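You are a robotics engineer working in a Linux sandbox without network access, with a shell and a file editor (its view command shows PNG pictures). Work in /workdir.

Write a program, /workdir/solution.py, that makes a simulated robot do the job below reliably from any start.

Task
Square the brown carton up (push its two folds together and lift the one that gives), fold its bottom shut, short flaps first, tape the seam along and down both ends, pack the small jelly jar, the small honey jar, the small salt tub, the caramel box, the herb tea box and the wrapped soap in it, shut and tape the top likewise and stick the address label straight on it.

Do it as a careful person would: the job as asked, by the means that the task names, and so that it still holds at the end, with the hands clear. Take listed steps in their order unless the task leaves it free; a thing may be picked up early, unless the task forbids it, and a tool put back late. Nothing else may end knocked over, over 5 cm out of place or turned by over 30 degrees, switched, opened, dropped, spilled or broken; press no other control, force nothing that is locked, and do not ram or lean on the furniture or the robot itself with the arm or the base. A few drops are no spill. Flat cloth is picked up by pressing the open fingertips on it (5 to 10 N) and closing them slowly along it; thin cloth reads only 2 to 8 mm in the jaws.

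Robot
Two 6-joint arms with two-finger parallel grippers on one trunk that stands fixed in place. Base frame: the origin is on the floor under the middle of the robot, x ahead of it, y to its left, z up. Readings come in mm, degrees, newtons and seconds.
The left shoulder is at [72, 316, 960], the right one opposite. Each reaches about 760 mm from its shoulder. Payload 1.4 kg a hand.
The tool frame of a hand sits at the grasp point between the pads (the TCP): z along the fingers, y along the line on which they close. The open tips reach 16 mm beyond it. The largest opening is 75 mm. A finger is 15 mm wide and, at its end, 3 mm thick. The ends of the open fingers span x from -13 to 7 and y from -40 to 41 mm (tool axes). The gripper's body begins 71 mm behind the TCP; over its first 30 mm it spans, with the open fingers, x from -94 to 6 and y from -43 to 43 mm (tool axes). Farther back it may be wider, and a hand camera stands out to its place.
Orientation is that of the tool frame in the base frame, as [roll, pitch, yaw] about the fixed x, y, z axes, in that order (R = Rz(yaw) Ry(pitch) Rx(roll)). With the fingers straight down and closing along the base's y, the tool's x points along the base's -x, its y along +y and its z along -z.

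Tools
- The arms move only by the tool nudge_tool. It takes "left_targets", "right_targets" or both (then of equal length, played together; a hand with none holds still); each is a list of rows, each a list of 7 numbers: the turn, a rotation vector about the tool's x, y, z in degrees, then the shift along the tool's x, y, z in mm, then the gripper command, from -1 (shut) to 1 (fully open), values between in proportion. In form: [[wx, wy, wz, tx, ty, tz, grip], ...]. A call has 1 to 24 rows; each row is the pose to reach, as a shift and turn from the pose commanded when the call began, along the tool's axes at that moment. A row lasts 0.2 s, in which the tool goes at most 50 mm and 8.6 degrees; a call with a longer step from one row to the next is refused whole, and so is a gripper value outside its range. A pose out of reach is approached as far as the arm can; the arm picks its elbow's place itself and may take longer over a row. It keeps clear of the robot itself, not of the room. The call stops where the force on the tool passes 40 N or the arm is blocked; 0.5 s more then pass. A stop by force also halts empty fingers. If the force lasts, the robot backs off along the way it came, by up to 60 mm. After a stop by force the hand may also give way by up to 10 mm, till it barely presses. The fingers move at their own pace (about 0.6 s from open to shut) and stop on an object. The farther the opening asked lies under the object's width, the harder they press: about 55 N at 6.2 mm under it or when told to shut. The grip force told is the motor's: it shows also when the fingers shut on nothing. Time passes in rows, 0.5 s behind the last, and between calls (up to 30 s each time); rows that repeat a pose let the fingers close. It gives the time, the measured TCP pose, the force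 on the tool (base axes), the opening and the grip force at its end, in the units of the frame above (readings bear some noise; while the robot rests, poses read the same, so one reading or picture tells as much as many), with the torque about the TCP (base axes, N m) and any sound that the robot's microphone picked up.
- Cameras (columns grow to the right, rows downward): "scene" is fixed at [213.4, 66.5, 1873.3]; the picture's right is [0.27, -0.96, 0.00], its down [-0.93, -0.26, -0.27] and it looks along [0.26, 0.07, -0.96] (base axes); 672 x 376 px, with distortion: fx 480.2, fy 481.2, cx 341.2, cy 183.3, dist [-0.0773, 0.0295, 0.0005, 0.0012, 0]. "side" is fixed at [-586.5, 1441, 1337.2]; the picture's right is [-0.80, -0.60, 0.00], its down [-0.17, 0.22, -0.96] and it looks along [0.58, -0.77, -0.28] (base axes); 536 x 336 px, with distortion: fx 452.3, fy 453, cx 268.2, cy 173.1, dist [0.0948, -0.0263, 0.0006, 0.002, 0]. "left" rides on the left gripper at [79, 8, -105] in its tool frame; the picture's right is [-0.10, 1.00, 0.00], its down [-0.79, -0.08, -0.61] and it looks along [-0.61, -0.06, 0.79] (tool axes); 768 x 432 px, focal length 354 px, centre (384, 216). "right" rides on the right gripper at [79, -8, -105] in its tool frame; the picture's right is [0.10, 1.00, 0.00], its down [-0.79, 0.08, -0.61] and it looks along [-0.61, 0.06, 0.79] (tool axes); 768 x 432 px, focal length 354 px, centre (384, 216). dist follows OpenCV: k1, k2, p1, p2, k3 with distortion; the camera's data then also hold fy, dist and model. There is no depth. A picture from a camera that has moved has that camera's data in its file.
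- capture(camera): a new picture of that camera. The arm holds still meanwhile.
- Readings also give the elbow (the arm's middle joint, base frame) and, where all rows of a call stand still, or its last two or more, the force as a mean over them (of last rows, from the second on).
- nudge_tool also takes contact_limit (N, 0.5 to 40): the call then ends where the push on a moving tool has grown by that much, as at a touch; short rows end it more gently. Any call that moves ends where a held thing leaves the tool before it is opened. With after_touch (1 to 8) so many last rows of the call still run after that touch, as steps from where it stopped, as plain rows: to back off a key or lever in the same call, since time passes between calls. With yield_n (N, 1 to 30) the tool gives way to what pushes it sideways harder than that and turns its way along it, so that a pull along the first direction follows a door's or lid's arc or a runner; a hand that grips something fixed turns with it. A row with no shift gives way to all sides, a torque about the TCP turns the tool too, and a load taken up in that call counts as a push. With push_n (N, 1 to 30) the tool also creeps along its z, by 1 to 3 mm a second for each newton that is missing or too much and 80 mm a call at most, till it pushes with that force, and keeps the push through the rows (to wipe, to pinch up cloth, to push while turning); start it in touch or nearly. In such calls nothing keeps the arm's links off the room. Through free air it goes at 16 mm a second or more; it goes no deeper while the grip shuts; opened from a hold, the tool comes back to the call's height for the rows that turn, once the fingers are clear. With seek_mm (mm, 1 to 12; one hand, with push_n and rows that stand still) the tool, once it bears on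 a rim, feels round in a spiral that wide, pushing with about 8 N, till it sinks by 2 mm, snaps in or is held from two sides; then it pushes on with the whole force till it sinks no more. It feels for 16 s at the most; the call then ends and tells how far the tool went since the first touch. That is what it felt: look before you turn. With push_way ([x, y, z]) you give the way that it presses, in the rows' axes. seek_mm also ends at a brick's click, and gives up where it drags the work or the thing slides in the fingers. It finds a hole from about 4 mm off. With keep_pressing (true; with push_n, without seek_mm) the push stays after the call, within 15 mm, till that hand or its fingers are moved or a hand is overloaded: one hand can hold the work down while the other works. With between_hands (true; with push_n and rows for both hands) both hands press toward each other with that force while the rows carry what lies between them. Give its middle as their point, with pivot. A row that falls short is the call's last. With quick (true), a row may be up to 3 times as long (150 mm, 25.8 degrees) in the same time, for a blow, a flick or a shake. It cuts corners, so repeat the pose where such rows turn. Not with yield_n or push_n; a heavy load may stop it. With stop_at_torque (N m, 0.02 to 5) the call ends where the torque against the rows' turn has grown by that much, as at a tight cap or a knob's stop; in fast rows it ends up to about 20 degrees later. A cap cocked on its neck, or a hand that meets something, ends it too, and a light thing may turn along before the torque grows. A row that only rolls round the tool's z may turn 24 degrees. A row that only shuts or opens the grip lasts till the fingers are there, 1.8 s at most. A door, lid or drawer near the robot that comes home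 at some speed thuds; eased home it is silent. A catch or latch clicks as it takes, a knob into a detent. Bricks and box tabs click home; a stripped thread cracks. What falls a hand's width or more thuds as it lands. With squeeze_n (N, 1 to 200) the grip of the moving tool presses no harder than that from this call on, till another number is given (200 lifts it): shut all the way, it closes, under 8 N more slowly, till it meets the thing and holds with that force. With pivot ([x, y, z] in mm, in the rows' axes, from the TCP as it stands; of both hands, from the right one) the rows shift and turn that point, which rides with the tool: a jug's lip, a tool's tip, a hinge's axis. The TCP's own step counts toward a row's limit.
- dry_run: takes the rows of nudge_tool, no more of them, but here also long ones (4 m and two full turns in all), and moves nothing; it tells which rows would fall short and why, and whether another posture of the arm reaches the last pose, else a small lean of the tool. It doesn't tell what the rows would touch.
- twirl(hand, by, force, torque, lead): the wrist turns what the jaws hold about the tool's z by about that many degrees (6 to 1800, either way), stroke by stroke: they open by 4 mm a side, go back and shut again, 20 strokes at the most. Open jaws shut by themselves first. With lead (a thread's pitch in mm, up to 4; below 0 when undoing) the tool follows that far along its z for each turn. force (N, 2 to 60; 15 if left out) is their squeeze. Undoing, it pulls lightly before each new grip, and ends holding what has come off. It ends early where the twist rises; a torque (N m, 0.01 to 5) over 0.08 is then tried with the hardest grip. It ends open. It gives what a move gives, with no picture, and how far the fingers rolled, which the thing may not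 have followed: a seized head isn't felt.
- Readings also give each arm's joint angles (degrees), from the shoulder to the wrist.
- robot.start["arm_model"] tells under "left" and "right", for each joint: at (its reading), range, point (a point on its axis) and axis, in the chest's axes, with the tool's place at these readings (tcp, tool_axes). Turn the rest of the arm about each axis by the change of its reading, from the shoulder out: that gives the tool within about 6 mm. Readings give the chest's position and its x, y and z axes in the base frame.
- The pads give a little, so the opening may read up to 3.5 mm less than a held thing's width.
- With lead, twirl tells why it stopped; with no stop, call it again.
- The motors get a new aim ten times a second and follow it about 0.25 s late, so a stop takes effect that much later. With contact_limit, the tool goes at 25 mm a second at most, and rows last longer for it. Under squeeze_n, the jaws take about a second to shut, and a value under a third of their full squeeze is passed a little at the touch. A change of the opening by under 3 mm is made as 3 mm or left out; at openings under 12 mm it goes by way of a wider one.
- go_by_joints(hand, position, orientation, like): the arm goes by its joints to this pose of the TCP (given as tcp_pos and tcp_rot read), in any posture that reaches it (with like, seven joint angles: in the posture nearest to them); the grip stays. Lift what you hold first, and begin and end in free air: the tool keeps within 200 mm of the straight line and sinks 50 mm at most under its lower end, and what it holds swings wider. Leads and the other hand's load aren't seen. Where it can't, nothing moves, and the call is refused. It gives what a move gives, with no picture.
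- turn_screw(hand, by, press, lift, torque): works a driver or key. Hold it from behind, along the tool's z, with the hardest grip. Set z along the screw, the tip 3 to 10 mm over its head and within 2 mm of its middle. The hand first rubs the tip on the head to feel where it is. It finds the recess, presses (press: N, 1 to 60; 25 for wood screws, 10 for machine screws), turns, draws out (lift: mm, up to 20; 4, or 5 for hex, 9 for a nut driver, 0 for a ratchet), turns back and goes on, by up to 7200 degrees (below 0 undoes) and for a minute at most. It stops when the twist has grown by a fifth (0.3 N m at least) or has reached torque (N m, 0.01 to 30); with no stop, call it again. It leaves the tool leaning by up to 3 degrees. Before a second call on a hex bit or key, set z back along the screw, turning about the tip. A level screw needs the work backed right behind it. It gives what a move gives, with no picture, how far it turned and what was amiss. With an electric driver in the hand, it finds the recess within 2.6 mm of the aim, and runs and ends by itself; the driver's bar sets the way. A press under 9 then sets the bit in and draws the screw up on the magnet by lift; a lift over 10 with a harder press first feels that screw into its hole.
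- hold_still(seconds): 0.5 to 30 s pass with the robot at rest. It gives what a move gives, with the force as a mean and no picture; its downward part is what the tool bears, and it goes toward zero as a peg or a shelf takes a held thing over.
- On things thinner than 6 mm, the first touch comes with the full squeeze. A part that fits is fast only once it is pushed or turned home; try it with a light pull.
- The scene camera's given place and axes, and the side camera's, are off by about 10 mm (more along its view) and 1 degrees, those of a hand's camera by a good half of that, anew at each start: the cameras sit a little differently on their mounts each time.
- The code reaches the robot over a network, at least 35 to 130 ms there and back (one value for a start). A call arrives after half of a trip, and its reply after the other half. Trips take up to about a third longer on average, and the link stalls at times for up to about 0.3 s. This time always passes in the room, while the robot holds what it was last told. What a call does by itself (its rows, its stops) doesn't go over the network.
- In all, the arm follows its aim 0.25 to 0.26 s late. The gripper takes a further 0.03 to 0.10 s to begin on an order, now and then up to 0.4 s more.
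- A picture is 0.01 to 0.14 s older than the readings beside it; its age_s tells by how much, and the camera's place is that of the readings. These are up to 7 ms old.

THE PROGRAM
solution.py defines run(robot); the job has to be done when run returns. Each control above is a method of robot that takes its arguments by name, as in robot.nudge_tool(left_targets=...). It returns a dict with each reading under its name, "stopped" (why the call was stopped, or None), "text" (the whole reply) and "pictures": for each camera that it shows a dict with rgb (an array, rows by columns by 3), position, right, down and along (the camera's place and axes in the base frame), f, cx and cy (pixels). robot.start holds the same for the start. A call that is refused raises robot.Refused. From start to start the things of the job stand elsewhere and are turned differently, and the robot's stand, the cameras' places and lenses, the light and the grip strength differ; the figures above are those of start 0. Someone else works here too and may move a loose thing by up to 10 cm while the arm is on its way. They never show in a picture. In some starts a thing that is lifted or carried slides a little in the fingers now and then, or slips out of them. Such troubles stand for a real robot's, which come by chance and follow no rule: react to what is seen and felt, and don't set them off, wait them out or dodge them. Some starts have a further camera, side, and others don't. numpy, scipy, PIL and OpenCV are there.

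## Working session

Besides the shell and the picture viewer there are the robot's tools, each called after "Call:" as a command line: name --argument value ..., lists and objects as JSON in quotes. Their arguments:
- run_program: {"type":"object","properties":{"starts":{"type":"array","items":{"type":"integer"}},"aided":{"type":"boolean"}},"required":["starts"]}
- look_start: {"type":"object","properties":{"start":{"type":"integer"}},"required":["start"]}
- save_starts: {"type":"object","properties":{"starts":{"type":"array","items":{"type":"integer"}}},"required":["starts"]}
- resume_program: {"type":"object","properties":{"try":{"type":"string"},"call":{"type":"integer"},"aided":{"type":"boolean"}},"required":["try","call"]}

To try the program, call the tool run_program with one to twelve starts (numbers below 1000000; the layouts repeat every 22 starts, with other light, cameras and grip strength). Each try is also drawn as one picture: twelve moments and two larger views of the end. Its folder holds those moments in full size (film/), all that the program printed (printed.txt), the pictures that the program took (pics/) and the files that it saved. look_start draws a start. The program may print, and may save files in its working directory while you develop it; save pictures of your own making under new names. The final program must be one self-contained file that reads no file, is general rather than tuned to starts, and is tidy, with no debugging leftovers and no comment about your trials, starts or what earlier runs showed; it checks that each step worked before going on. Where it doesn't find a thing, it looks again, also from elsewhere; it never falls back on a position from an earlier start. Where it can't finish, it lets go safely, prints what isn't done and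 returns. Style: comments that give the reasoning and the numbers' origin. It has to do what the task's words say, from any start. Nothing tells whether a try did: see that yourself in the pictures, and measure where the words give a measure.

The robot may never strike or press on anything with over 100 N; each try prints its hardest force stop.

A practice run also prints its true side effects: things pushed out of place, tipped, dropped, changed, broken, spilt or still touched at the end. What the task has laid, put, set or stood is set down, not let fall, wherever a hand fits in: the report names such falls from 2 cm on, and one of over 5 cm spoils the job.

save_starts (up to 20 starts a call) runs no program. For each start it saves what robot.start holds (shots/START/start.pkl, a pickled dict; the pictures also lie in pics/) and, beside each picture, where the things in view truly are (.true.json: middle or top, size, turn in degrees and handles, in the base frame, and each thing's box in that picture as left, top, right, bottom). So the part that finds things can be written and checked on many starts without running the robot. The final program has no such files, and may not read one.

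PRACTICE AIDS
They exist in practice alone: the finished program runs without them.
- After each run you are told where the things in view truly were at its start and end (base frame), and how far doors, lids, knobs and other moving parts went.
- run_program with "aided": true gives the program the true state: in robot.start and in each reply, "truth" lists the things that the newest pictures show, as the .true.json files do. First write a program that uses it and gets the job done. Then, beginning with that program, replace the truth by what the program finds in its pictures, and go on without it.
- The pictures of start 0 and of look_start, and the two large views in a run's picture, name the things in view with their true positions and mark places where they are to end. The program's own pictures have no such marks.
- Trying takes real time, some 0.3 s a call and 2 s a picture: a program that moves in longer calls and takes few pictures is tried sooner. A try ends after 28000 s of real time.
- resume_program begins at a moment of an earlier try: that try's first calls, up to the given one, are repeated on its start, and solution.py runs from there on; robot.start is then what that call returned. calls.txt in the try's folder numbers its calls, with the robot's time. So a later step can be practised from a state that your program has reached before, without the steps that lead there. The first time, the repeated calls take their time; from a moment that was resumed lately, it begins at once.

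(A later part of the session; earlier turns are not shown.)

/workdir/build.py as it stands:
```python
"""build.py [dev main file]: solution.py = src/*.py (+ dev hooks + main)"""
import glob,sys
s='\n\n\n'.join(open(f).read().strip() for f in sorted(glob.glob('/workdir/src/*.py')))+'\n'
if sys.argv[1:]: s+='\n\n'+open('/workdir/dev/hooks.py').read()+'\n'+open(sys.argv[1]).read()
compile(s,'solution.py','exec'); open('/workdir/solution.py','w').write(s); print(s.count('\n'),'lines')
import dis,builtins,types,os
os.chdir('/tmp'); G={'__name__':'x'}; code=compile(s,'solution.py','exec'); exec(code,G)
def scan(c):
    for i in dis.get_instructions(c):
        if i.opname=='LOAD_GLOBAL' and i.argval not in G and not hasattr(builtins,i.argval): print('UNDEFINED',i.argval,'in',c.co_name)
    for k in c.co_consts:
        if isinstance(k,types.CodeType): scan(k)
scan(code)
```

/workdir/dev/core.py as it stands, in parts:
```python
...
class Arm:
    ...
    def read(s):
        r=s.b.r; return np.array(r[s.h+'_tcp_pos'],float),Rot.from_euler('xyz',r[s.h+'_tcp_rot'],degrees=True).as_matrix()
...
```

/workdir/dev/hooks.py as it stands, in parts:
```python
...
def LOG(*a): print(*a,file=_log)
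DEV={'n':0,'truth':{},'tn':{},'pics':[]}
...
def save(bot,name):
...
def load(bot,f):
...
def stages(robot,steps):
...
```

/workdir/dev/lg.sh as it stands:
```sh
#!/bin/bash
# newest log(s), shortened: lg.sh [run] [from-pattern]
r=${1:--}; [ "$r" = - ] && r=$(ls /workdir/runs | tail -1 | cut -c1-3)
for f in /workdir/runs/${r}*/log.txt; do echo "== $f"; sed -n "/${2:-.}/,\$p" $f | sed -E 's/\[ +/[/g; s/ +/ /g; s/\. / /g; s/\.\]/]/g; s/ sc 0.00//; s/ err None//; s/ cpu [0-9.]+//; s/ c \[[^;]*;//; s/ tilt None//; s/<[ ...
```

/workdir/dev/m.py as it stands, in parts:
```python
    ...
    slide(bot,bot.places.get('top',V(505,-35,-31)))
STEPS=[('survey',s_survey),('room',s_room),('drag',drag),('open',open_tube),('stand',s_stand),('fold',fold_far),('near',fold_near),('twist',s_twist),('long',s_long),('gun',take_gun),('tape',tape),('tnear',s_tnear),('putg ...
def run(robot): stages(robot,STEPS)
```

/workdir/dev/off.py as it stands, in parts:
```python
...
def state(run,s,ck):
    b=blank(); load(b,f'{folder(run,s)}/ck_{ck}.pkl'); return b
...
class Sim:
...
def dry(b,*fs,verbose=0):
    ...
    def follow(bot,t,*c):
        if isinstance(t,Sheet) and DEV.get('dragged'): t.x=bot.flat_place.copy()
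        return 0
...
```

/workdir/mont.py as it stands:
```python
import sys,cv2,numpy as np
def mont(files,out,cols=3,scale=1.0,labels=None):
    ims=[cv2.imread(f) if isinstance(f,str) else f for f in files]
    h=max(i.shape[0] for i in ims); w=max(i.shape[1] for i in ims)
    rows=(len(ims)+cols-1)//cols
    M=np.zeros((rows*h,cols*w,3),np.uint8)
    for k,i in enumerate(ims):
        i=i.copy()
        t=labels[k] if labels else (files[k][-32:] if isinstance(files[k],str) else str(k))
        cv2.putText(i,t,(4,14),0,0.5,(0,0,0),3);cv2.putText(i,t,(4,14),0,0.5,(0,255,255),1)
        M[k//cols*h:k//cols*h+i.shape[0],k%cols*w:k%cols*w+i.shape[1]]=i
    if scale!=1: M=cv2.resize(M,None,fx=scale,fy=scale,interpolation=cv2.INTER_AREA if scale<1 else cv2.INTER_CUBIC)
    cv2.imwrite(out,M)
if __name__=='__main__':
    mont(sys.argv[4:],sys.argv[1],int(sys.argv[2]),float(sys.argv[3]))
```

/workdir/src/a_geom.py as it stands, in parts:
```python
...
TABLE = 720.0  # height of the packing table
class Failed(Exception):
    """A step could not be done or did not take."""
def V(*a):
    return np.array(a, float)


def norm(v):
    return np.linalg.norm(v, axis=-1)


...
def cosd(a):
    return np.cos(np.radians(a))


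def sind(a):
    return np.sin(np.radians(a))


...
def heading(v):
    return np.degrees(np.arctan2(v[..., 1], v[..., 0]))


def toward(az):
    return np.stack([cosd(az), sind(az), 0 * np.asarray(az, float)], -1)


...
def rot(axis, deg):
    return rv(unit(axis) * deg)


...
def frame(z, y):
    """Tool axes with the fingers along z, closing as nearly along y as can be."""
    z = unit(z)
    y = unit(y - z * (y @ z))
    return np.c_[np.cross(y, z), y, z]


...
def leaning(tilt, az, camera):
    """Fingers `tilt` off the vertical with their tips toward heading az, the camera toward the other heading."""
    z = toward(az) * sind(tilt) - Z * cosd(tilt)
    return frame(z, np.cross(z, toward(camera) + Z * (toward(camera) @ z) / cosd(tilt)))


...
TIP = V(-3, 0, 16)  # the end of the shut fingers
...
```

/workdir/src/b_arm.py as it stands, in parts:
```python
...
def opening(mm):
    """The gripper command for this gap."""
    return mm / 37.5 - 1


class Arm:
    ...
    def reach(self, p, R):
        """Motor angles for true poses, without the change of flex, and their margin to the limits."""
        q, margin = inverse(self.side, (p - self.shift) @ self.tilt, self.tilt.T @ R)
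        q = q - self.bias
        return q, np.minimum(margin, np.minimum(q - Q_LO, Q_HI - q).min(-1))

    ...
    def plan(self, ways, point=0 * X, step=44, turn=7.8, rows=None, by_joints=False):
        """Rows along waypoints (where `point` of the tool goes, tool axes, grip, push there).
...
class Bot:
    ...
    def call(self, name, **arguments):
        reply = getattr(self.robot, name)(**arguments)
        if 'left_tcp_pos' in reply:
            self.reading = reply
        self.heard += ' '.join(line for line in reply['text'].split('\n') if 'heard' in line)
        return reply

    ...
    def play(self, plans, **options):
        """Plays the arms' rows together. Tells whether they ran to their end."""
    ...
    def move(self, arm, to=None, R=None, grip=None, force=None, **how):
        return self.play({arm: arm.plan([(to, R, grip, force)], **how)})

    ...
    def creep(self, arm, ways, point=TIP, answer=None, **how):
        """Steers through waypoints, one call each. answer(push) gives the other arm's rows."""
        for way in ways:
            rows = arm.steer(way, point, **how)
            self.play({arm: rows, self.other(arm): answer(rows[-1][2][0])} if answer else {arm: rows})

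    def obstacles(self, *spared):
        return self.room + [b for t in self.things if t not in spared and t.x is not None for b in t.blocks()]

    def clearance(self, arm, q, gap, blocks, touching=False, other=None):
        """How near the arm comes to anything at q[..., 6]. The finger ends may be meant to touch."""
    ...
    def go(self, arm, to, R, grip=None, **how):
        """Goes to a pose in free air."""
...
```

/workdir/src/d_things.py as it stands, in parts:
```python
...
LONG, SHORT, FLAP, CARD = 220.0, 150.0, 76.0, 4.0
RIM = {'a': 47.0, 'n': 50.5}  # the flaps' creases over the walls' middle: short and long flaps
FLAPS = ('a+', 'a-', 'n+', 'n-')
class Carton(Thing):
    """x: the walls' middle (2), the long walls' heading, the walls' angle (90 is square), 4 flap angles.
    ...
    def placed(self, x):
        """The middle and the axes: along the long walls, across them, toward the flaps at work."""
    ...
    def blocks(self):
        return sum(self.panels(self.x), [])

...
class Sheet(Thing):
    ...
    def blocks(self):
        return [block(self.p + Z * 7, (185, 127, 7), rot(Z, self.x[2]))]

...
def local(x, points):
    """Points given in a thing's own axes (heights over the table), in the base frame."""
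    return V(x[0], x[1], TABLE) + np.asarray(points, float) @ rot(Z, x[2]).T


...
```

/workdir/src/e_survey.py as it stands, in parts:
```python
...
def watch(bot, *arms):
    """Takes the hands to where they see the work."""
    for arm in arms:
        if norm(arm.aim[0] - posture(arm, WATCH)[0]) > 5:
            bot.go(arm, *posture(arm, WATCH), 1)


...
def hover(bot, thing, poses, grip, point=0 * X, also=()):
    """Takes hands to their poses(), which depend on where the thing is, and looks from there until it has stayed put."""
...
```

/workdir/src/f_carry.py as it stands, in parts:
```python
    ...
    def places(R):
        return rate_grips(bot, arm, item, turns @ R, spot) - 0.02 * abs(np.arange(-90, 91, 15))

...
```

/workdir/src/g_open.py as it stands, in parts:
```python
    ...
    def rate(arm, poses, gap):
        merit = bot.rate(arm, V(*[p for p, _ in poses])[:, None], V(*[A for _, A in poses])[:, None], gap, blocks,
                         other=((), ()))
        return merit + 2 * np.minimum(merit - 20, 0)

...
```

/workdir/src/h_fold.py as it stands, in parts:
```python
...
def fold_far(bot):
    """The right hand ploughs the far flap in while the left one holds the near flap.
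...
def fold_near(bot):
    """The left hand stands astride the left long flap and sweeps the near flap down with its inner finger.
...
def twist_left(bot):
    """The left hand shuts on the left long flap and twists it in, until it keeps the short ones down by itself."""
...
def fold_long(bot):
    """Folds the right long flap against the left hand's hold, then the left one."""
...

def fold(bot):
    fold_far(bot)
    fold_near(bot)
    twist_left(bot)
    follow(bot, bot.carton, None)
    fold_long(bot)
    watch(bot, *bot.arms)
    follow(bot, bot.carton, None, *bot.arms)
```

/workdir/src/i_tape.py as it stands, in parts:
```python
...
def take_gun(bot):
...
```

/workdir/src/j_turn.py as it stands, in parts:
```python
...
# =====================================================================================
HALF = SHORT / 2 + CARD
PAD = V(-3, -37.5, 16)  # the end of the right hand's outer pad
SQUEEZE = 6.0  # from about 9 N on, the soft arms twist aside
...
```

View /workdir/runs/087_start1/film.png

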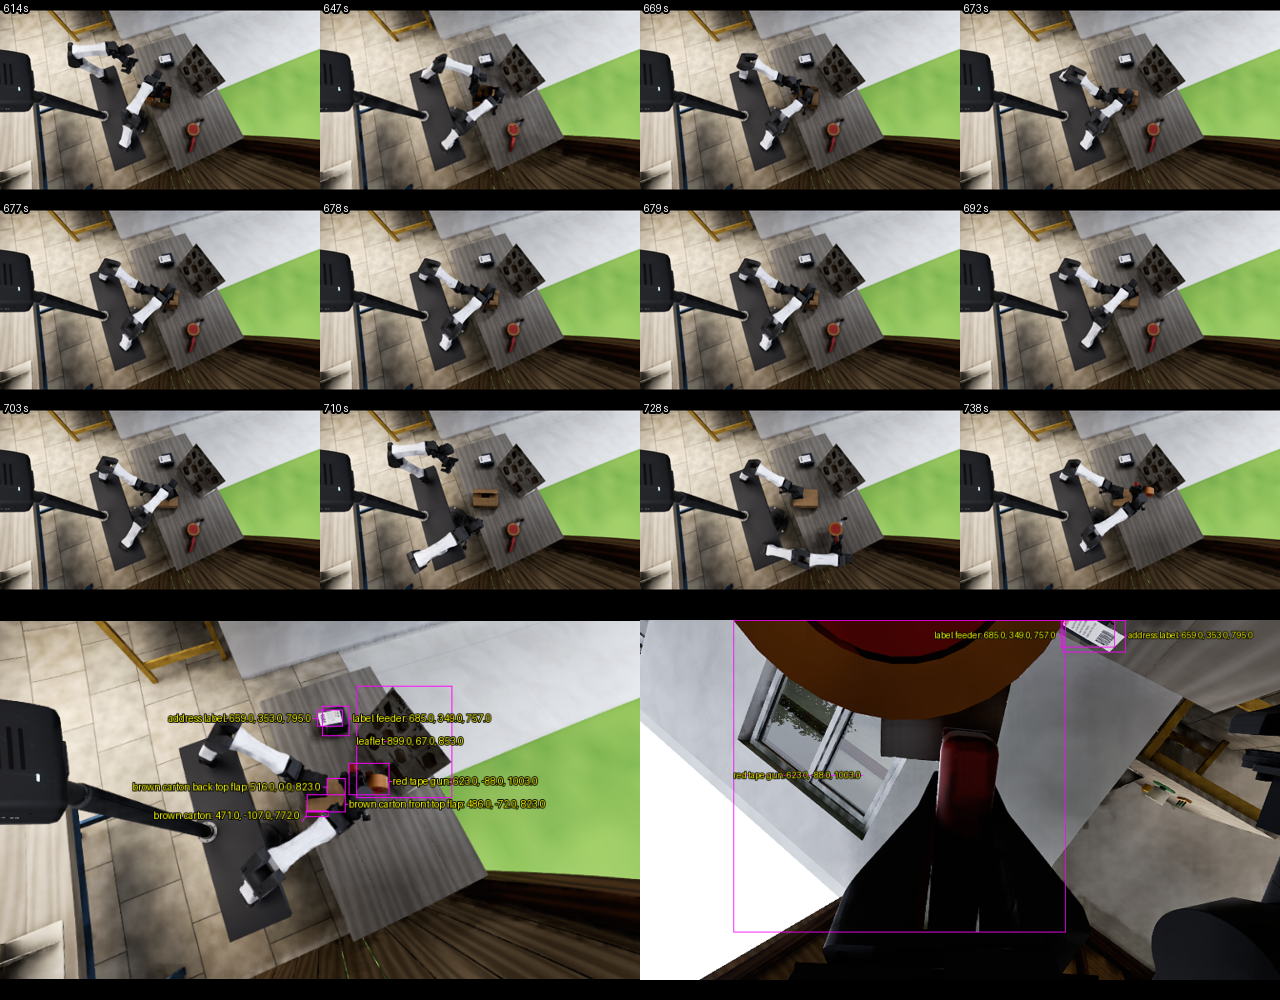

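```bash
cd /workdir; python3 - <<'E'
import json,glob
for s in range(22):
    T={}
    for f in glob.glob(f'shots/{s}/pics/*.true.json'):
        d=json.load(open(f)); d=d if isinstance(d,list) else d.get('things',d)
        for t in d: T[t['name']]=t
    l=T.get('address label'); g=T.get('red tape gun'); c=T.get('brown carton')
    if s==1: print(l,T.get('label feeder'))
    print(s,l and (l['centre'],l['yaw']),'gun',g and (g['handles'][0],g['yaw']), 'board',T.get('leaflet',{}).get('centre'))
E
```

```text
0 ([555.0, 435.0, 795.0], -90.0) gun None board None
{'name': 'address label', 'centre': [659.0, 353.0, 795.0], 'size': [76.0, 114.0, 0.0], 'yaw': -99.0, 'tilt': 0, 'foot_top_z': [794.0, 796.0]} None
1 ([659.0, 353.0, 795.0], -99.0) gun None board None
2 ([698.0, 325.0, 795.0], -122.0) gun None board None
3 ([504.0, 385.0, 795.0], -78.0) gun None board None
4 ([563.0, 261.0, 795.0], -111.0) gun None board None
5 ([467.0, 282.0, 795.0], -115.0) gun None board None
6 ([622.0, 353.0, 795.0], -63.0) gun ([563.0, -392.0, 749.0], 33.0) board None
7 ([747.0, 434.0, 795.0], -96.0) gun ([647.0, -314.0, 749.0], 46.0) board None
8 ([578.0, 424.0, 795.0], -72.0) gun None board None
9 ([563.0, 470.0, 795.0], -73.0) gun None board None
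10 ([555.0, 485.0, 795.0], -90.0) gun ([545.0, -269.0, 749.0], 45.0) board None
11 ([657.0, 318.0, 795.0], -59.0) gun None board None
12 ([634.0, 353.0, 795.0], -98.0) gun None board None
13 ([585.0, 334.0, 795.0], -88.0) gun None board None
14 ([450.0, 529.0, 795.0], -74.0) gun None board None
15 ([705.0, 433.0, 795.0], -123.0) gun None board None
16 ([605.0, 385.0, 795.0], -90.0) gun None board None
17 ([555.0, 335.0, 795.0], -90.0) gun None board None
18 ([524.0, 322.0, 795.0], -61.0) gun None board None
19 ([505.0, 335.0, 795.0], -90.0) gun None board None
20 ([553.0, 422.0, 795.0], -73.0) gun None board None
21 ([676.0, 423.0, 795.0], -74.0) gun ([613.0, -370.0, 749.0], 52.0) board None
```

```bash
cd /workdir; python3 - <<'E'
s=open('src/h_fold.py').read()
old=s[s.index("def fold(bot):"):]
new='''def astray(carton, place):
    return norm((carton.x[:3] - place) * V(1, 1, 5))


def shove(bot, place):
    """Pushes the folded carton to its place with a fingertip, each time on the spot of wall that lies farthest out."""
    carton = bot.carton
    spots = V(*[(along, side * HALF, carton.placed(carton.x)[0][2] - TABLE - 12) for along in (-80, 80) for side in (-1, 1)])
    spots = np.r_[spots, spots[:2] * Z + V(-X, X) * (LONG / 2 + CARD)]
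    for _ in range(9):
        if astray(carton, place) < 22:
            return
        ps, inwards = local(carton.x, spots), V(Y, -Y, Y, -Y, X, -X) @ rot(Z, carton.x[2]).T
        depths = ((local(place, spots) - ps) * inwards).sum(1)
        p, inward, depth = (part[depths.argmax()] for part in (ps, inwards, depths))
        Rs = V(*[leaning(tilt, heading(inward) + az, camera) for tilt in (30, 45, 60) for az in range(-60, 61, 30)
                 for camera in range(0, 360, 30)])
        there = bot.obstacles(carton) + Carton(np.r_[carton.x[:2] + inward[:2] * depth, carton.x[2:]], carton.state).blocks()
        merits = {arm: bot.rate(arm, (p - inward * 20 - Rs @ TIP)[:, None], Rs[:, None], 0, bot.obstacles())
                  + bot.rate(arm, (p + inward * depth - Rs @ TIP)[:, None], Rs[:, None], 0, there, 10) for arm in bot.arms}
        arm = max(merits, key=lambda arm: merits[arm].max())
        bot.go(arm, p - inward * 20, Rs[merits[arm].argmax()], -1, point=TIP)
        bot.creep(arm, [(p + inward * d, None, None, 0 * X) for d in (*np.arange(0, depth, 12), depth, depth)], most=7)
        bot.move(arm, p + inward * (depth - 20), force=0 * X, point=TIP, rows=3)
        carton.x[:2] += inward[:2] * depth / 2
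        watch(bot, arm)
        follow(bot, carton, None, *bot.arms)
    if astray(carton, place) > 40:
        raise Failed('the carton could not be pushed into place')


def fold(bot):
    fold_far(bot)
    fold_near(bot)
    twist_left(bot)
    follow(bot, bot.carton, None)
    fold_long(bot)
    watch(bot, *bot.arms)
    follow(bot, bot.carton, None, *bot.arms)
'''
s=s.replace(old,new)
open('src/h_fold.py','w').write(s)
s=open('src/j_turn.py').read()
s=s.replace("HALF = SHORT / 2 + CARD\n","")
open('src/j_turn.py','w').write(s)
s=open('src/d_things.py').read()
s=s.replace("RIM = {'a'","HALF = SHORT / 2 + CARD  # from the seam to a long wall's outside\nRIM = {'a'")
open('src/d_things.py','w').write(s)
s=open('dev/m.py').read()
s=s.replace("('gun2',take_gun)","('gun2',lambda b:(shove(b,b.places.get('top',V(505,-35,-31))),take_gun(b)))")
open('dev/m.py','w').write(s)
E
cat > /tmp/t8.py <<'E'
exec(open('/workdir/dev/off.py').read())
b=state(87,1,'gun2'); DEV['carton']=1
dry(b,lambda b:shove(b,V(505,-35,-31)),verbose=1)
E
export OMP_NUM_THREADS=1 OPENBLAS_NUM_THREADS=1; python3 /tmp/t8.py | cut -c1-100| sed -n '1,8p;$p'; python3 build.py dev/m.py
```

```text
#1 t3 go<shove | l [616  27 763] e[0 1 1] f[ 0.8 -1.3 -1.3] g3
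#2 t4 shove<dry | l [608   9 762] e[ 0  1 -1] f[ 0.8 -1.3 -1.1] g3
#3 t5 shove<dry | l [603  -2 762] e[ 0  1 -1] f[ 0.8 -1.5 -1.1] g3
#4 t5 shove<dry | l [603  -3 762] e[ 0  1 -1] f[ 0.9 -1.7 -1.1] g3
#5 t6 shove<dry | l [603  -3 762] e[ 0  1 -1] f[ 0.9 -1.9 -1. ] g3
#6 t7 shove<dry | l [611  14 763] e[ 0 -1  0] f[-0.7  1.   0.9] g3
#7 t10 go<watch | l [307 232 987] e[ 0 -1  0] f[-0.5  0.7  0.7] g75
#8 t14 go<shove | l [388 -99 763] e[-1  0  0] f[ 1.5 -0.2 -1.1] g3
t98 shoveL:carto12=-6
2447 lines
```

Call:
resume_program --try "087_start1" --call 533 --aided true

```text
start 1: the program ran to its end; ended at 852 s after 96 calls; force stops 0; side effects: none; picture: runs/088_start1/film.png
truly, at the start (base frame, mm): brown carton middle [539.0, -40.0, 722.0], turned -100.0 degrees; small jelly jar middle [438.0, 242.0, 751.0], turned -137.0 degrees; brown carton inside top [495.0, -32.0, 798.0], turned -100.0 degrees; small honey jar middle [545.0, 364.0, 751.0], turned -42.0 degrees; small salt tub middle [525.0, 496.0, 750.0], turned 70.0 degrees; caramel box middle [377.0, -52.0, 750.0], turned -107.0 degrees; herb tea box middle [419.0, -373.0, 752.0], turned -89.0 degrees; wrapped soap middle [419.0, -461.0, 737.0], turned -116.0 degrees; address label middle [659.0, 353.0, 795.0], turned -99.0 degrees; brown carton back bottom flap middle [427.0, -173.0, 731.0], turned to 0.0 degrees (shut 90.0, open 0.0); brown carton right bottom flap middle [425.0, -208.0, 724.0], turned to -0.0 degrees (shut 90.0, open 0.0); brown carton front bottom flap middle [452.0, -25.0, 722.0], turned to 0.0 degrees (shut 90.0, open 0.0); brown carton left bottom flap middle [461.0, 9.0, 728.0], turned to 0.0 degrees (shut 90.0, open 0.0); brown carton back wall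 middle [514.0, -188.0, 731.0], turned to 178.0 degrees (shut 90.0, open 0.0); brown carton left wall middle [545.0, -5.0, 728.0], turned to 2.0 degrees (shut 90.0, open 0.0); brown carton back top flap middle [602.0, -203.0, 731.0], turned to 0.0 degrees (shut 90.0, open 0.0)
truly, at the end (base frame, mm): brown carton middle [460.0, -112.0, 772.0], turned 152.0 degrees; herb tea box middle [538.0, -110.0, 759.0], turned -31.0 degrees; address label middle [659.0, 353.0, 795.0], turned -99.0 degrees; brown carton front top flap middle [478.0, -79.0, 823.0], turned to 90.3 degrees (shut 90.0, open 0.0); brown carton right top flap middle [431.0, -9.0, 819.0], turned to 90.0 degrees (shut 90.0, open 0.0); brown carton right wall middle [398.0, 9.0, 772.0], turned to 89.5 degrees (shut 90.0, open 0.0); brown carton back top flap middle [514.0, -10.0, 823.0], turned to 90.3 degrees (shut 90.0, open 0.0); brown carton front bottom flap middle [478.0, -79.0, 722.0], turned to 90.0 degrees (shut 90.0, open 0.0); brown carton back wall middle [532.0, 24.0, 772.0], turned to 90.5 degrees (shut 90.0, open 0.0); brown carton left wall middle [595.0, -97.0, 772.0], turned to 89.5 degrees (shut 90.0, open 0.0); red tape gun middle [602.0, -422.0, 749.0], turned 50.0 degrees
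truly, parts that move: brown carton back bottom flap turns from 90 (shut) to 0 (open) degrees: 0 at the start, 0 to 90 on the way, 90 at the end; brown carton right bottom flap turns from 90 (shut) to 0 (open) degrees: -0 at the start, -0 to 89.8 on the way, 89.7 at the end; brown carton front bottom flap turns from 90 (shut) to 0 (open) degrees: 0 at the start, 0 to 90.1 on the way, 90 at the end; brown carton left bottom flap turns from 90 (shut) to 0 (open) degrees: 0 at the start, 0 to 89.8 on the way, 89.7 at the end; brown carton back wall turns from 90 (shut) to 0 (open) degrees: 178 at the start, 90.5 to 178 on the way, 90.5 at the end; brown carton left wall turns from 90 (shut) to 0 (open) degrees: 2 at the start, 2 to 89.5 on the way, 89.5 at the end; brown carton back top flap turns from 90 (shut) to 0 (open) degrees: 0 at the start, -2.3 to 90.3 on the way, 90.3 at the end; brown carton left top flap turns from 90 (shut) to 0 (open) degrees: 52.8 at the start, 52.8 to 102.5 on the way, 90 at the end
DONE 851
```

```bash
cd /workdir; dev/lg.sh | cut -c1-150
```

```text
== /workdir/runs/088_start1/log.txt
restored /workdir/runs/087_start1/ck_gun2.key
CKPT gun2 call 533 t 710
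#534 t714 go | l [618 26 766] e[2 0 4] f[0.7 -1 -1.1] g0
#535 t714 shove | l [603 9 754] e[-4 2 -8] f[1.2 -1.2 -1 ] g0
#536 t715 shove | l [607 3 757] e[3 6 -5] f[0.7 -2.1 -0.8] g0
#537 t716 shove | l [609 2 761] e[6 6 -1] f[-0.8 -2.3 -0.1] g0
#538 t717 shove | l [600 -8 763] e[-2 -5 0] f[-1.2 -0.9 1.5] g0
#539 t718 shove | l [614 15 768] e[3 0 6] f[-0.7 0.5 0.5] g0
#540 t721 go | l [306 234 986] e[-1 1 0] f[-0.5 0.4 0.8] g75
 saw carton [500 -41 -28 90 79 79 47 55] moved 3 sup 0.91/384 sc 0.54 cin [497, -45, 728] yaw 152.0; bb=90 fb=90 rb=90 bt=45 ft=52 lt=87 rt=87 bw=90 r
#544 t728 go | r [590 -462 818] e[-2 -1 1] f[-0.2 0.2 0.5] g75
 saw tape gun [558 -502 50] moved 5 sup 0.63/121 sc 0.67 err [-0.5 0.2 1.3] 
#547 t730 seize_gun | r [588 -465 727] e[-1 0 0] f[-0.1 0.1 0.5] g75
#548 t732 seize_gun | r [589 -466 727] e[0 -1 0] f[-0.5 0.2 0.5] g22
#549 t733 seize_gun | r [588 -466 768] e[-1 -1 -4] f[-0.9 -0.4 2.5] g22
#550 t734 lift | r [588 -466 829] e[-1 0 -3] f[-1.6 0 2.1] g22
CKPT tape2 call 550 t 734
beside 52.13300807568878 74.8343038950992 [446.7 -13 827 ] [0.4 -0.2 -0.9]
#551 t737 go | l [445 -14 899] e[-2 -1 2] f[1.1 -0.6 -1.6] g75
#552 t740 hold_shut | l [440 -10 830] e[-6 3 3] f[2.5 -1.8 -25.5] g44
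 TRUE bt=90 ft=90 lt=90 rt=90 bw=90 rw=90
#555 t750 go | r [590 -66 1038] e[-5 1 3] f[2.1 1.8 -0.7] g22
 ! 562 heard: snap, rip
 ! 564 heard: snap, rip
 roller [141 2 -0] f [-0 -1 0] gun ('true', [145.0, 3.0, -1.0], 92) bt=90 ft=90 lt=90 rt=90
 roller [59 -5 19] f [-0 -0 1] gun ('true', [65.0, -3.0, 18.0], 91) bt=90 ft=90 lt=90 rt=90
#579 t777 lift | l [446 -13 870] e[0 -1 -7] f[-1.6 1.2 4.4] g44
#580 t781 go | l [244 332 973] e[-1 2 -1] f[-0.2 -0.6 0.1] g44
 roller [-97 -3 22] f [-0 0 0] gun ('true', [-92.0, 0.0, 23.0], 90) bt=90 ft=90 lt=90 rt=90
CKPT tnear2 call 598 t 799
 r 599 [-142 1 -16] e [-4 1 -0] p [0 0 0] L [-397 208 146]
beside 51.86336521854592 46.04772644785504 [512.7 -48.4 827 ] [0 -0.5 -0.9]
#600 t805 go | l [512 -49 864] e[-1 -1 2] f[-0.4 -0.1 0.5] g0
#601 t807 brace | l [508 -50 831] e[-5 -2 4] f[0.4 -0.7 -19.6] g0
 roller [-142 1 -17] f [1 1 0] gun ('true', [-139.0, 4.0, -18.0], 91) bt=90 ft=90 lt=90 rt=90
 r 603 [-134 0 -16] e [-0 0 0] p [0 0 -0] L [17 -4 5]
 r 604 [-125 2 -21] e [-3 2 -5] p [1 0 -0] L [18 -4 5]
 r 605 [-125 2 -20] e [-3 2 -4] p [1 -0 0] L [18 -2 5]
 r 606 [-125 0 -18] e [1 0 -2] p [3 -1 1] L [17 -3 4]
 ! 607 heard: rip
 r 607 [-126 0 -18] e [-0 0 -2] p [5 -1 1] L [18 -4 5]
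 r 608 [-125 1 -15] e [1 1 1] p [9 -1 1] L [19 -4 4]
 ! 609 heard: rip
 r 609 [-125 3 -22] e [1 3 8] p [9 -1 1] L [19 -4 4]
 r 610 [-125 4 -37] e [1 4 7] p [9 -1 1] L [19 -4 4]
 ! 611 heard: rip, snap, rip
 r 611 [-125 -0 -54] e [1 -0 4] p [9 -1 0] L [19 -4 4]
 ! 612 heard: snap
 r 612 [-124 -5 -58] e [2 -5 -0] p [9 -1 -0] L [19 -4 4]
 r 613 [-128 2 -55] e [-2 2 3] p [9 -0 -1] L [19 -4 4]
 r 614 [-139 2 -57] e [-3 2 1] p [0 0 0] L [17 -2 4]
 roller [-139 2 -57] f [-1 -1 1] gun ('true', [-139.0, 4.0, -58.0], 91) bt=90 ft=90 lt=90 rt=90
 r 616 [-157 1 -48] e [-3 1 -0] p [0 0 0] L [17 -2 4]
#617 t823 lift | l [511 -49 868] e[-1 -1 -9] f[-0.3 0.7 1.6] g0
#618 t826 go | l [244 328 975] e[0 -2 1] f[-0.3 0.7 -1.5] g0
CKPT putgun2 call 618 t 826
#620 t837 go | r [589 -470 832] e[-1 -5 5] f[0.1 1 -0.1] g22
#621 t839 lay_gun | r [588 -467 732] e[-1 -2 3] f[0.3 0.4 -0.9] g22 CLEAR-6
#622 t840 lay_gun | r [586 -467 728] e[-3 -2 1] f[0.5 0.3 -1.4] g22
#623 t842 lay_gun | r [586 -468 728] e[-3 -3 1] f[0.6 0.4 -1.6] g75
#624 t843 lay_gun | r [586 -469 812] e[-4 -3 -5] f[-0.3 0.2 1.2] g75
#625 t846 go | l [305 232 986] e[-1 -1 0] f[0.1 -0.4 0.2] g75
#626 t851 go | r [306 -233 987] e[-1 0 0] f[0.2 -0 -1.1] g75
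 saw carton [498 -40 -28 91 85 87 90 89] moved 3 sup 0.88/430 sc 0.54 fb=90 bt=90 ft=90 lt=90 rt=90 bw=90 lw=90 rw=90
CKPT end call 629 t 851
```

```bash
cd /workdir; ls runs/088_start1/pics | tail -8; python3 - <<'E'
import cv2,glob,numpy as np
fs=sorted(glob.glob('/workdir/runs/088_start1/pics/*.png'))[-3:]
ims=[]
for f in fs:
    im=cv2.imread(f)
    if 'scene' in f: im=cv2.resize(im[130:274,240:496],(768,432),interpolation=cv2.INTER_CUBIC)
    else: im=im[::-1,::-1]
    ims.append(im)
ims.append(ims[0]*0)
cv2.imwrite('v/a.png',np.vstack([np.hstack(ims[:2]),np.hstack(ims[2:])]))
E
```

```text
675_scene.json
675_scene.png
687_scene.json
687_scene.png
688_left.json
688_left.png
689_right.json
689_right.png
```

View /workdir/v/a.png

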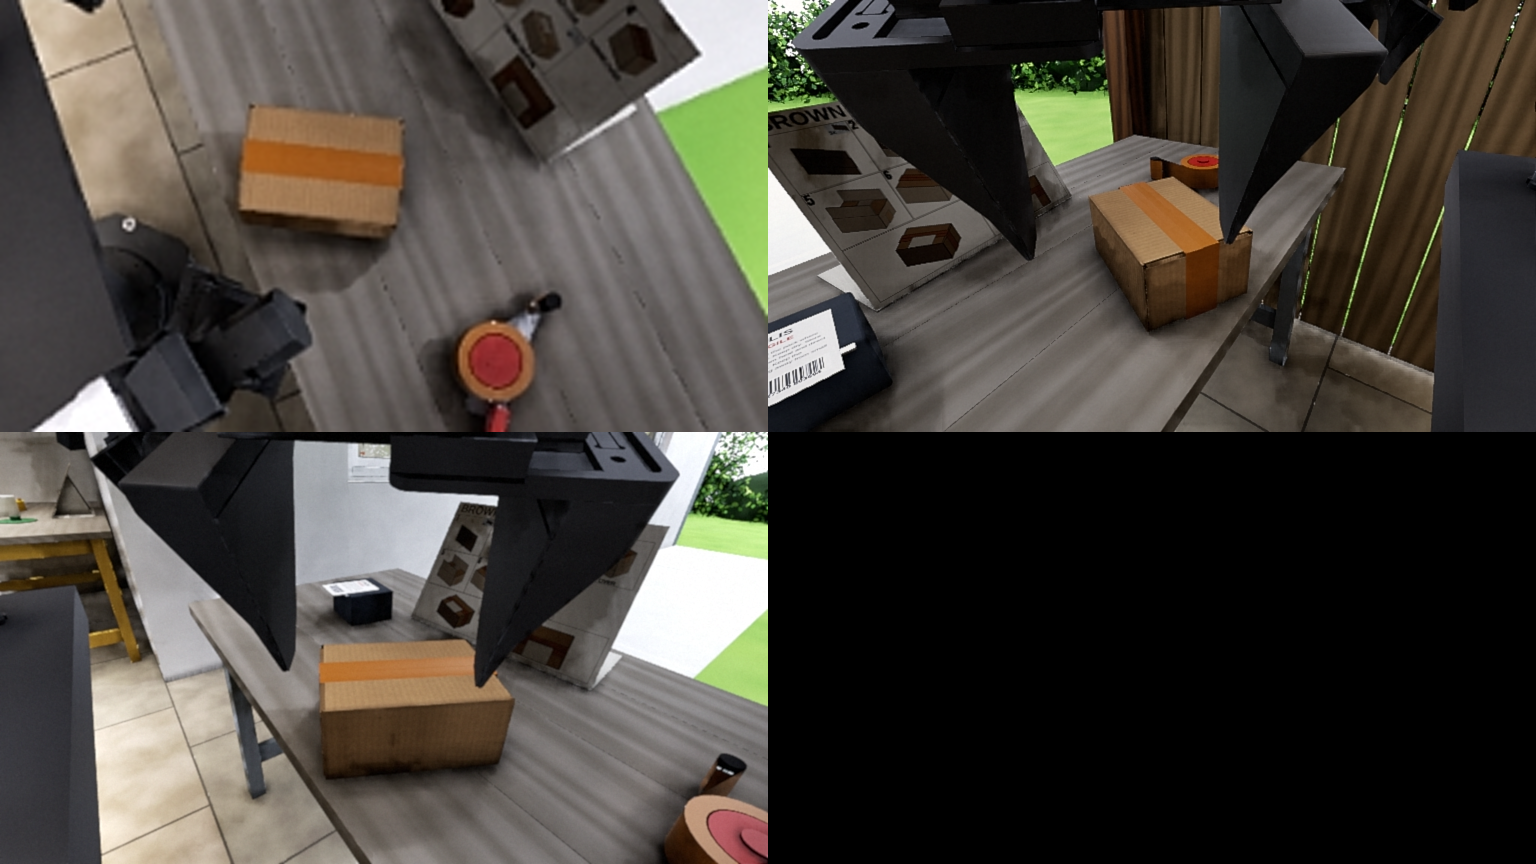

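```bash
cd /workdir; cat > dev/x.py <<'E'
def lt(bot,*cams):
    for c in cams or ('scene',): bot.call('capture',camera=c)
    T=DEV['truth']; t=T['address label']; LOG('      LABEL',DEV['n']-DEV['tn']['address label'],t['centre'],t['yaw'],t['tilt'],t['size'],t['foot_top_z'],T.get('label feeder',{}).get('centre'),bot.heard); bot.heard=''
def ex(bot):
    L,R=bot.arms; lab=bot.label; bot.heard=''
    def pose(lean,side):
        d=toward(lab.x[2]); return local(lab.x,(-42,0,75)),frame(d*cosd(lean)-Z*sind(lean),side*Z)
    for lean in (10,20,30):
        for side in (1,-1):
            p,A=pose(lean,side); LOG(lean,side,[ (L.reach(p+o-A@TIP,A)[1].round(),bot.clearance(L,L.reach(p+o-A@TIP,A)[0],30,bot.obstacles(lab)).round()) for o in (0*Z,-50*toward(lab.x[2]),100*Z)],A[:,0])
    side=max((1,-1),key=lambda s:L.reach(pose(20,s)[0]-pose(20,s)[1]@TIP,pose(20,s)[1])[1])
    bot.go(R,V(450,120,900),frame(V(.55,.75,-.1),V(-.8,.6,0)),1)
    hover(bot,lab,lambda:{L:(pose(20,side)[0]-toward(lab.x[2])*45+Z*10,pose(20,side)[1])},opening(36),TIP)
    p,A=pose(20,side); d=toward(lab.x[2])
    bot.play({L:L.plan([(p-d*25,A),(p,)],TIP,step=12)}); lt(bot,'left','right')
    bot.play({L:L.plan([(None,None,-1)])},squeeze_n=200); lt(bot,'left','right')
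    for o in (Z*15,Z*35+d*6,Z*60+d*15,Z*90+d*25,Z*120+d*25):
        bot.move(L,p+o,point=TIP,step=10); lt(bot,'left','right')
    save(bot,'x1')
STEPS=[('end',ex)]
def run(robot): stages(robot,STEPS)
E
python3 build.py dev/x.py
```

```text
2450 lines
```

Call:
resume_program --try "088_start1" --call 629 --aided true

```text
start 1: the program ran to its end; ended at 871 s after 25 calls; force stops 0; side effects: parcel label is still touched; picture: runs/089_start1/film.png
truly, at the start (base frame, mm): brown carton middle [539.0, -40.0, 722.0], turned -100.0 degrees; small jelly jar middle [438.0, 242.0, 751.0], turned -137.0 degrees; brown carton inside top [495.0, -32.0, 798.0], turned -100.0 degrees; small honey jar middle [545.0, 364.0, 751.0], turned -42.0 degrees; small salt tub middle [525.0, 496.0, 750.0], turned 70.0 degrees; caramel box middle [377.0, -52.0, 750.0], turned -107.0 degrees; herb tea box middle [419.0, -373.0, 752.0], turned -89.0 degrees; wrapped soap middle [419.0, -461.0, 737.0], turned -116.0 degrees; address label middle [659.0, 353.0, 795.0], turned -99.0 degrees; brown carton back bottom flap middle [427.0, -173.0, 731.0], turned to 0.0 degrees (shut 90.0, open 0.0); brown carton right bottom flap middle [425.0, -208.0, 724.0], turned to -0.0 degrees (shut 90.0, open 0.0); brown carton front bottom flap middle [452.0, -25.0, 722.0], turned to 0.0 degrees (shut 90.0, open 0.0); brown carton left bottom flap middle [461.0, 9.0, 728.0], turned to 0.0 degrees (shut 90.0, open 0.0); brown carton back wall middle [514.0, -188.0, 731.0], turned to 178.0 degrees (shut 90.0, open 0.0); brown carton left wall middle [545.0, -5.0, 728.0], turned to 2.0 degrees (shut 90.0, open 0.0); brown carton back top flap middle [602.0, -203.0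, 731.0], turned to 0.0 degrees (shut 90.0, open 0.0)
truly, at the end (base frame, mm): brown carton middle [460.0, -112.0, 772.0], turned 152.0 degrees; address label middle [675.0, 349.0, 886.0], turned -98.0 degrees; brown carton right top flap middle [431.0, -9.0, 819.0], turned to 90.0 degrees (shut 90.0, open 0.0); brown carton back top flap middle [514.0, -10.0, 823.0], turned to 90.3 degrees (shut 90.0, open 0.0); label feeder middle [685.0, 349.0, 757.0], turned -99.0 degrees; brown carton right wall middle [398.0, 9.0, 772.0], turned to 89.5 degrees (shut 90.0, open 0.0); brown carton back wall middle [532.0, 24.0, 772.0], turned to 90.5 degrees (shut 90.0, open 0.0); brown carton front top flap middle [478.0, -79.0, 823.0], turned to 90.3 degrees (shut 90.0, open 0.0); leaflet middle [899.0, 67.0, 853.0], turned -83.0 degrees
truly, parts that move: brown carton back bottom flap turns from 90 (shut) to 0 (open) degrees: 0 at the start, 0 to 90 on the way, 90 at the end; brown carton right bottom flap turns from 90 (shut) to 0 (open) degrees: -0 at the start, -0 to -0 on the way, -0 at the end; brown carton front bottom flap turns from 90 (shut) to 0 (open) degrees: 0 at the start, 0 to 90 on the way, 90 at the end; brown carton left bottom flap turns from 90 (shut) to 0 (open) degrees: 0 at the start, 0 to 0 on the way, 0 at the end; brown carton back wall turns from 90 (shut) to 0 (open) degrees: 178 at the start, 90.5 to 178 on the way, 90.5 at the end; brown carton left wall turns from 90 (shut) to 0 (open) degrees: 2 at the start, 2 to 89.5 on the way, 89.5 at the end; brown carton back top flap turns from 90 (shut) to 0 (open) degrees: 0 at the start, 0 to 90.3 on the way, 90.3 at the end; brown carton front top flap turns from 90 (shut) to 0 (open) degrees: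 51.9 at the start, 51.9 to 90.4 on the way, 90.3 at the end
DONE 871
```

```bash
cd /workdir; dev/lg.sh | cut -c1-200; cat dev/vw.py; python3 dev/vw.py 4 0.5 - left right
```

```text
== /workdir/runs/089_start1/log.txt
restored /workdir/runs/088_start1/ck_end.key
CKPT end call 629 t 852
10 1 [(np.float64(5.0), np.float64(44.0)), (np.float64(-5.0), np.float64(44.0)), (np.float64(21.0), np.float64(96.0))] [0.2 1 0 ]
10 -1 [(np.float64(13.0), np.float64(44.0)), (np.float64(5.0), np.float64(44.0)), (np.float64(28.0), np.float64(92.0))] [-0.2 -1 0 ]
20 1 [(np.float64(22.0), np.float64(55.0)), (np.float64(15.0), np.float64(55.0)), (np.float64(22.0), np.float64(103.0))] [0.2 1 0 ]
20 -1 [(np.float64(32.0), np.float64(55.0)), (np.float64(25.0), np.float64(55.0)), (np.float64(38.0), np.float64(99.0))] [-0.2 -1 0 ]
30 1 [(np.float64(19.0), np.float64(58.0)), (np.float64(18.0), np.float64(58.0)), (np.float64(19.0), np.float64(107.0))] [0.2 1 -0 ]
30 -1 [(np.float64(42.0), np.float64(58.0)), (np.float64(44.0), np.float64(58.0)), (np.float64(42.0), np.float64(102.0))] [-0.2 -1 0 ]
#630 t856 go | r [460 134 901] e[0 1 0] f[-0.6 -0.8 0.5] g75
#631 t860 go | l [569 367 804] e[0 0 -1] f[-1.6 0.4 1.4] g36
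 saw label [652 353 -9] moved 3 sup 0.99/80 sc 0.76 err [-6.5 -0.1 -0 ] 
#634 t862 ex | l [612 359 797] e[1 0 2] f[1.8 -0.4 -0.9] g36
 LABEL 0 [659.0, 353.0, 795.0] -99.0 0 [76.0, 114.0, 0.0] [794.0, 796.0] [685.0, 349.0, 757.0] 
#637 t864 ex | l [614 360 803] e[3 0 8] f[3.1 -0.6 -2.5] g0
 LABEL 0 [660.0, 353.0, 802.0] -99.0 0 [76.0, 114.0, 0.0] [795.0, 809.0] [685.0, 349.0, 757.0] 
#640 t865 ex | l [611 358 807] e[0 -1 -3] f[1 -0.1 -1.1] g0
 LABEL 0 [657.0, 352.0, 804.0] -99.0 4 [76.0, 114.0, 0.0] [795.0, 812.0] [685.0, 349.0, 757.0] 
#643 t866 ex | l [616 357 826] e[-1 -2 -4] f[0.9 -0 -0.1] g0
 LABEL 0 [660.0, 351.0, 813.0] -98.0 19 [76.0, 114.0, 0.0] [795.0, 831.0] [685.0, 349.0, 757.0] 
#646 t868 ex | l [626 357 851] e[0 -1 -4] f[1.4 -0.2 -0.3] g0
 LABEL 0 [665.0, 351.0, 827.0] -98.0 35 [76.0, 114.0, 0.0] [797.0, 857.0] [685.0, 349.0, 757.0] 
#649 t869 ex | l [636 355 880] e[0 -1 -5] f[0.9 -0.1 -0.3] g0
 LABEL 0 [674.0, 350.0, 856.0] -98.0 35 [76.0, 114.0, 0.0] [826.0, 886.0] [685.0, 349.0, 757.0] 
#652 t871 ex | l [637 354 910] e[1 -1 -4] f[-0 0.1 0.1] g0
 LABEL 0 [675.0, 349.0, 886.0] -98.0 35 [76.0, 114.0, 0.0] [856.0, 917.0] [685.0, 349.0, 757.0] 
CKPT x1 call 654 t 871
CKPT end call 654 t 871
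import sys,glob,os,cv2
sys.path.insert(0,'/workdir')
from mont import mont
# usage: vw.py cols scale RUN[:start,start]|- patterns...   hand pictures are turned upright
cols=int(sys.argv[1]); sc=float(sys.argv[2]); run,_,st=sys.argv[3].partition(':')
if run=='-': run=max(int(os.path.basename(f).split('_')[0]) for f in glob.glob('/workdir/runs/*'))
runs=[f'/workdir/runs/{int(run):03d}_start{s}' for s in st.split(',')] if st else sorted(glob.glob('/workdir/runs/%03d_*'%int(run)))
fs=[]
for r in runs:
    for p in sys.argv[4:] or ['pics/*']:
        p,_,sl=p.partition('@'); g=[f for f in sorted(glob.glob(r+'/'+p)) if f.endswith(('png','jpg'))]
        fs+=eval(f'g[{sl}]') if sl else g
if not sys.argv[4:]: fs=[f for f in fs if '/000_' not in f]
ims=[]
for f in fs:
    i=cv2.imread(f)
    if f.endswith(('left.png','right.png')): i=i[::-1,::-1].copy()
    ims.append(i)
mont(ims,'/workdir/v/a.png',cols,sc,[f.split('_start')[1].split('/')[0]+':'+os.path.basename(f)[:-4] for f in fs]); print(len(fs))Traceback (most recent call last):
  File "/workdir/dev/vw.py", line 19, in <module>
    mont(ims,'/workdir/v/a.png',cols,sc,[f.split('_start')[1].split('/')[0]+':'+os.path.basename(f)[:-4] for f in fs]); print(len(fs))
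    ~~~~^^^^^^^^^^^^^^^^^^^^^^^^^^^^^^^^^^^^^^^^^^^^^^^^^^^^^^^^^^^^^^^^^^^^^^^^^^^^^^^^^^^^^^^^^^^^^^^^^^^^^^^^^^^^^^
  File "/workdir/mont.py", line 4, in mont
    h=max(i.shape[0] for i in ims); w=max(i.shape[1] for i in ims)
ValueError: max() iterable argument is empty
```

```bash
cd /workdir; python3 dev/vw.py 3 0.66 - 'pics/*left*@-7:' 'pics/*right*@-7:' ; python3 dev/vw.py 3 0.66 - 'pics/*left*@-7:-5' 'pics/*left*@-1:' 'pics/*right*@-7:-5' 'pics/*right*@-1:'
```

```text
14
6
```

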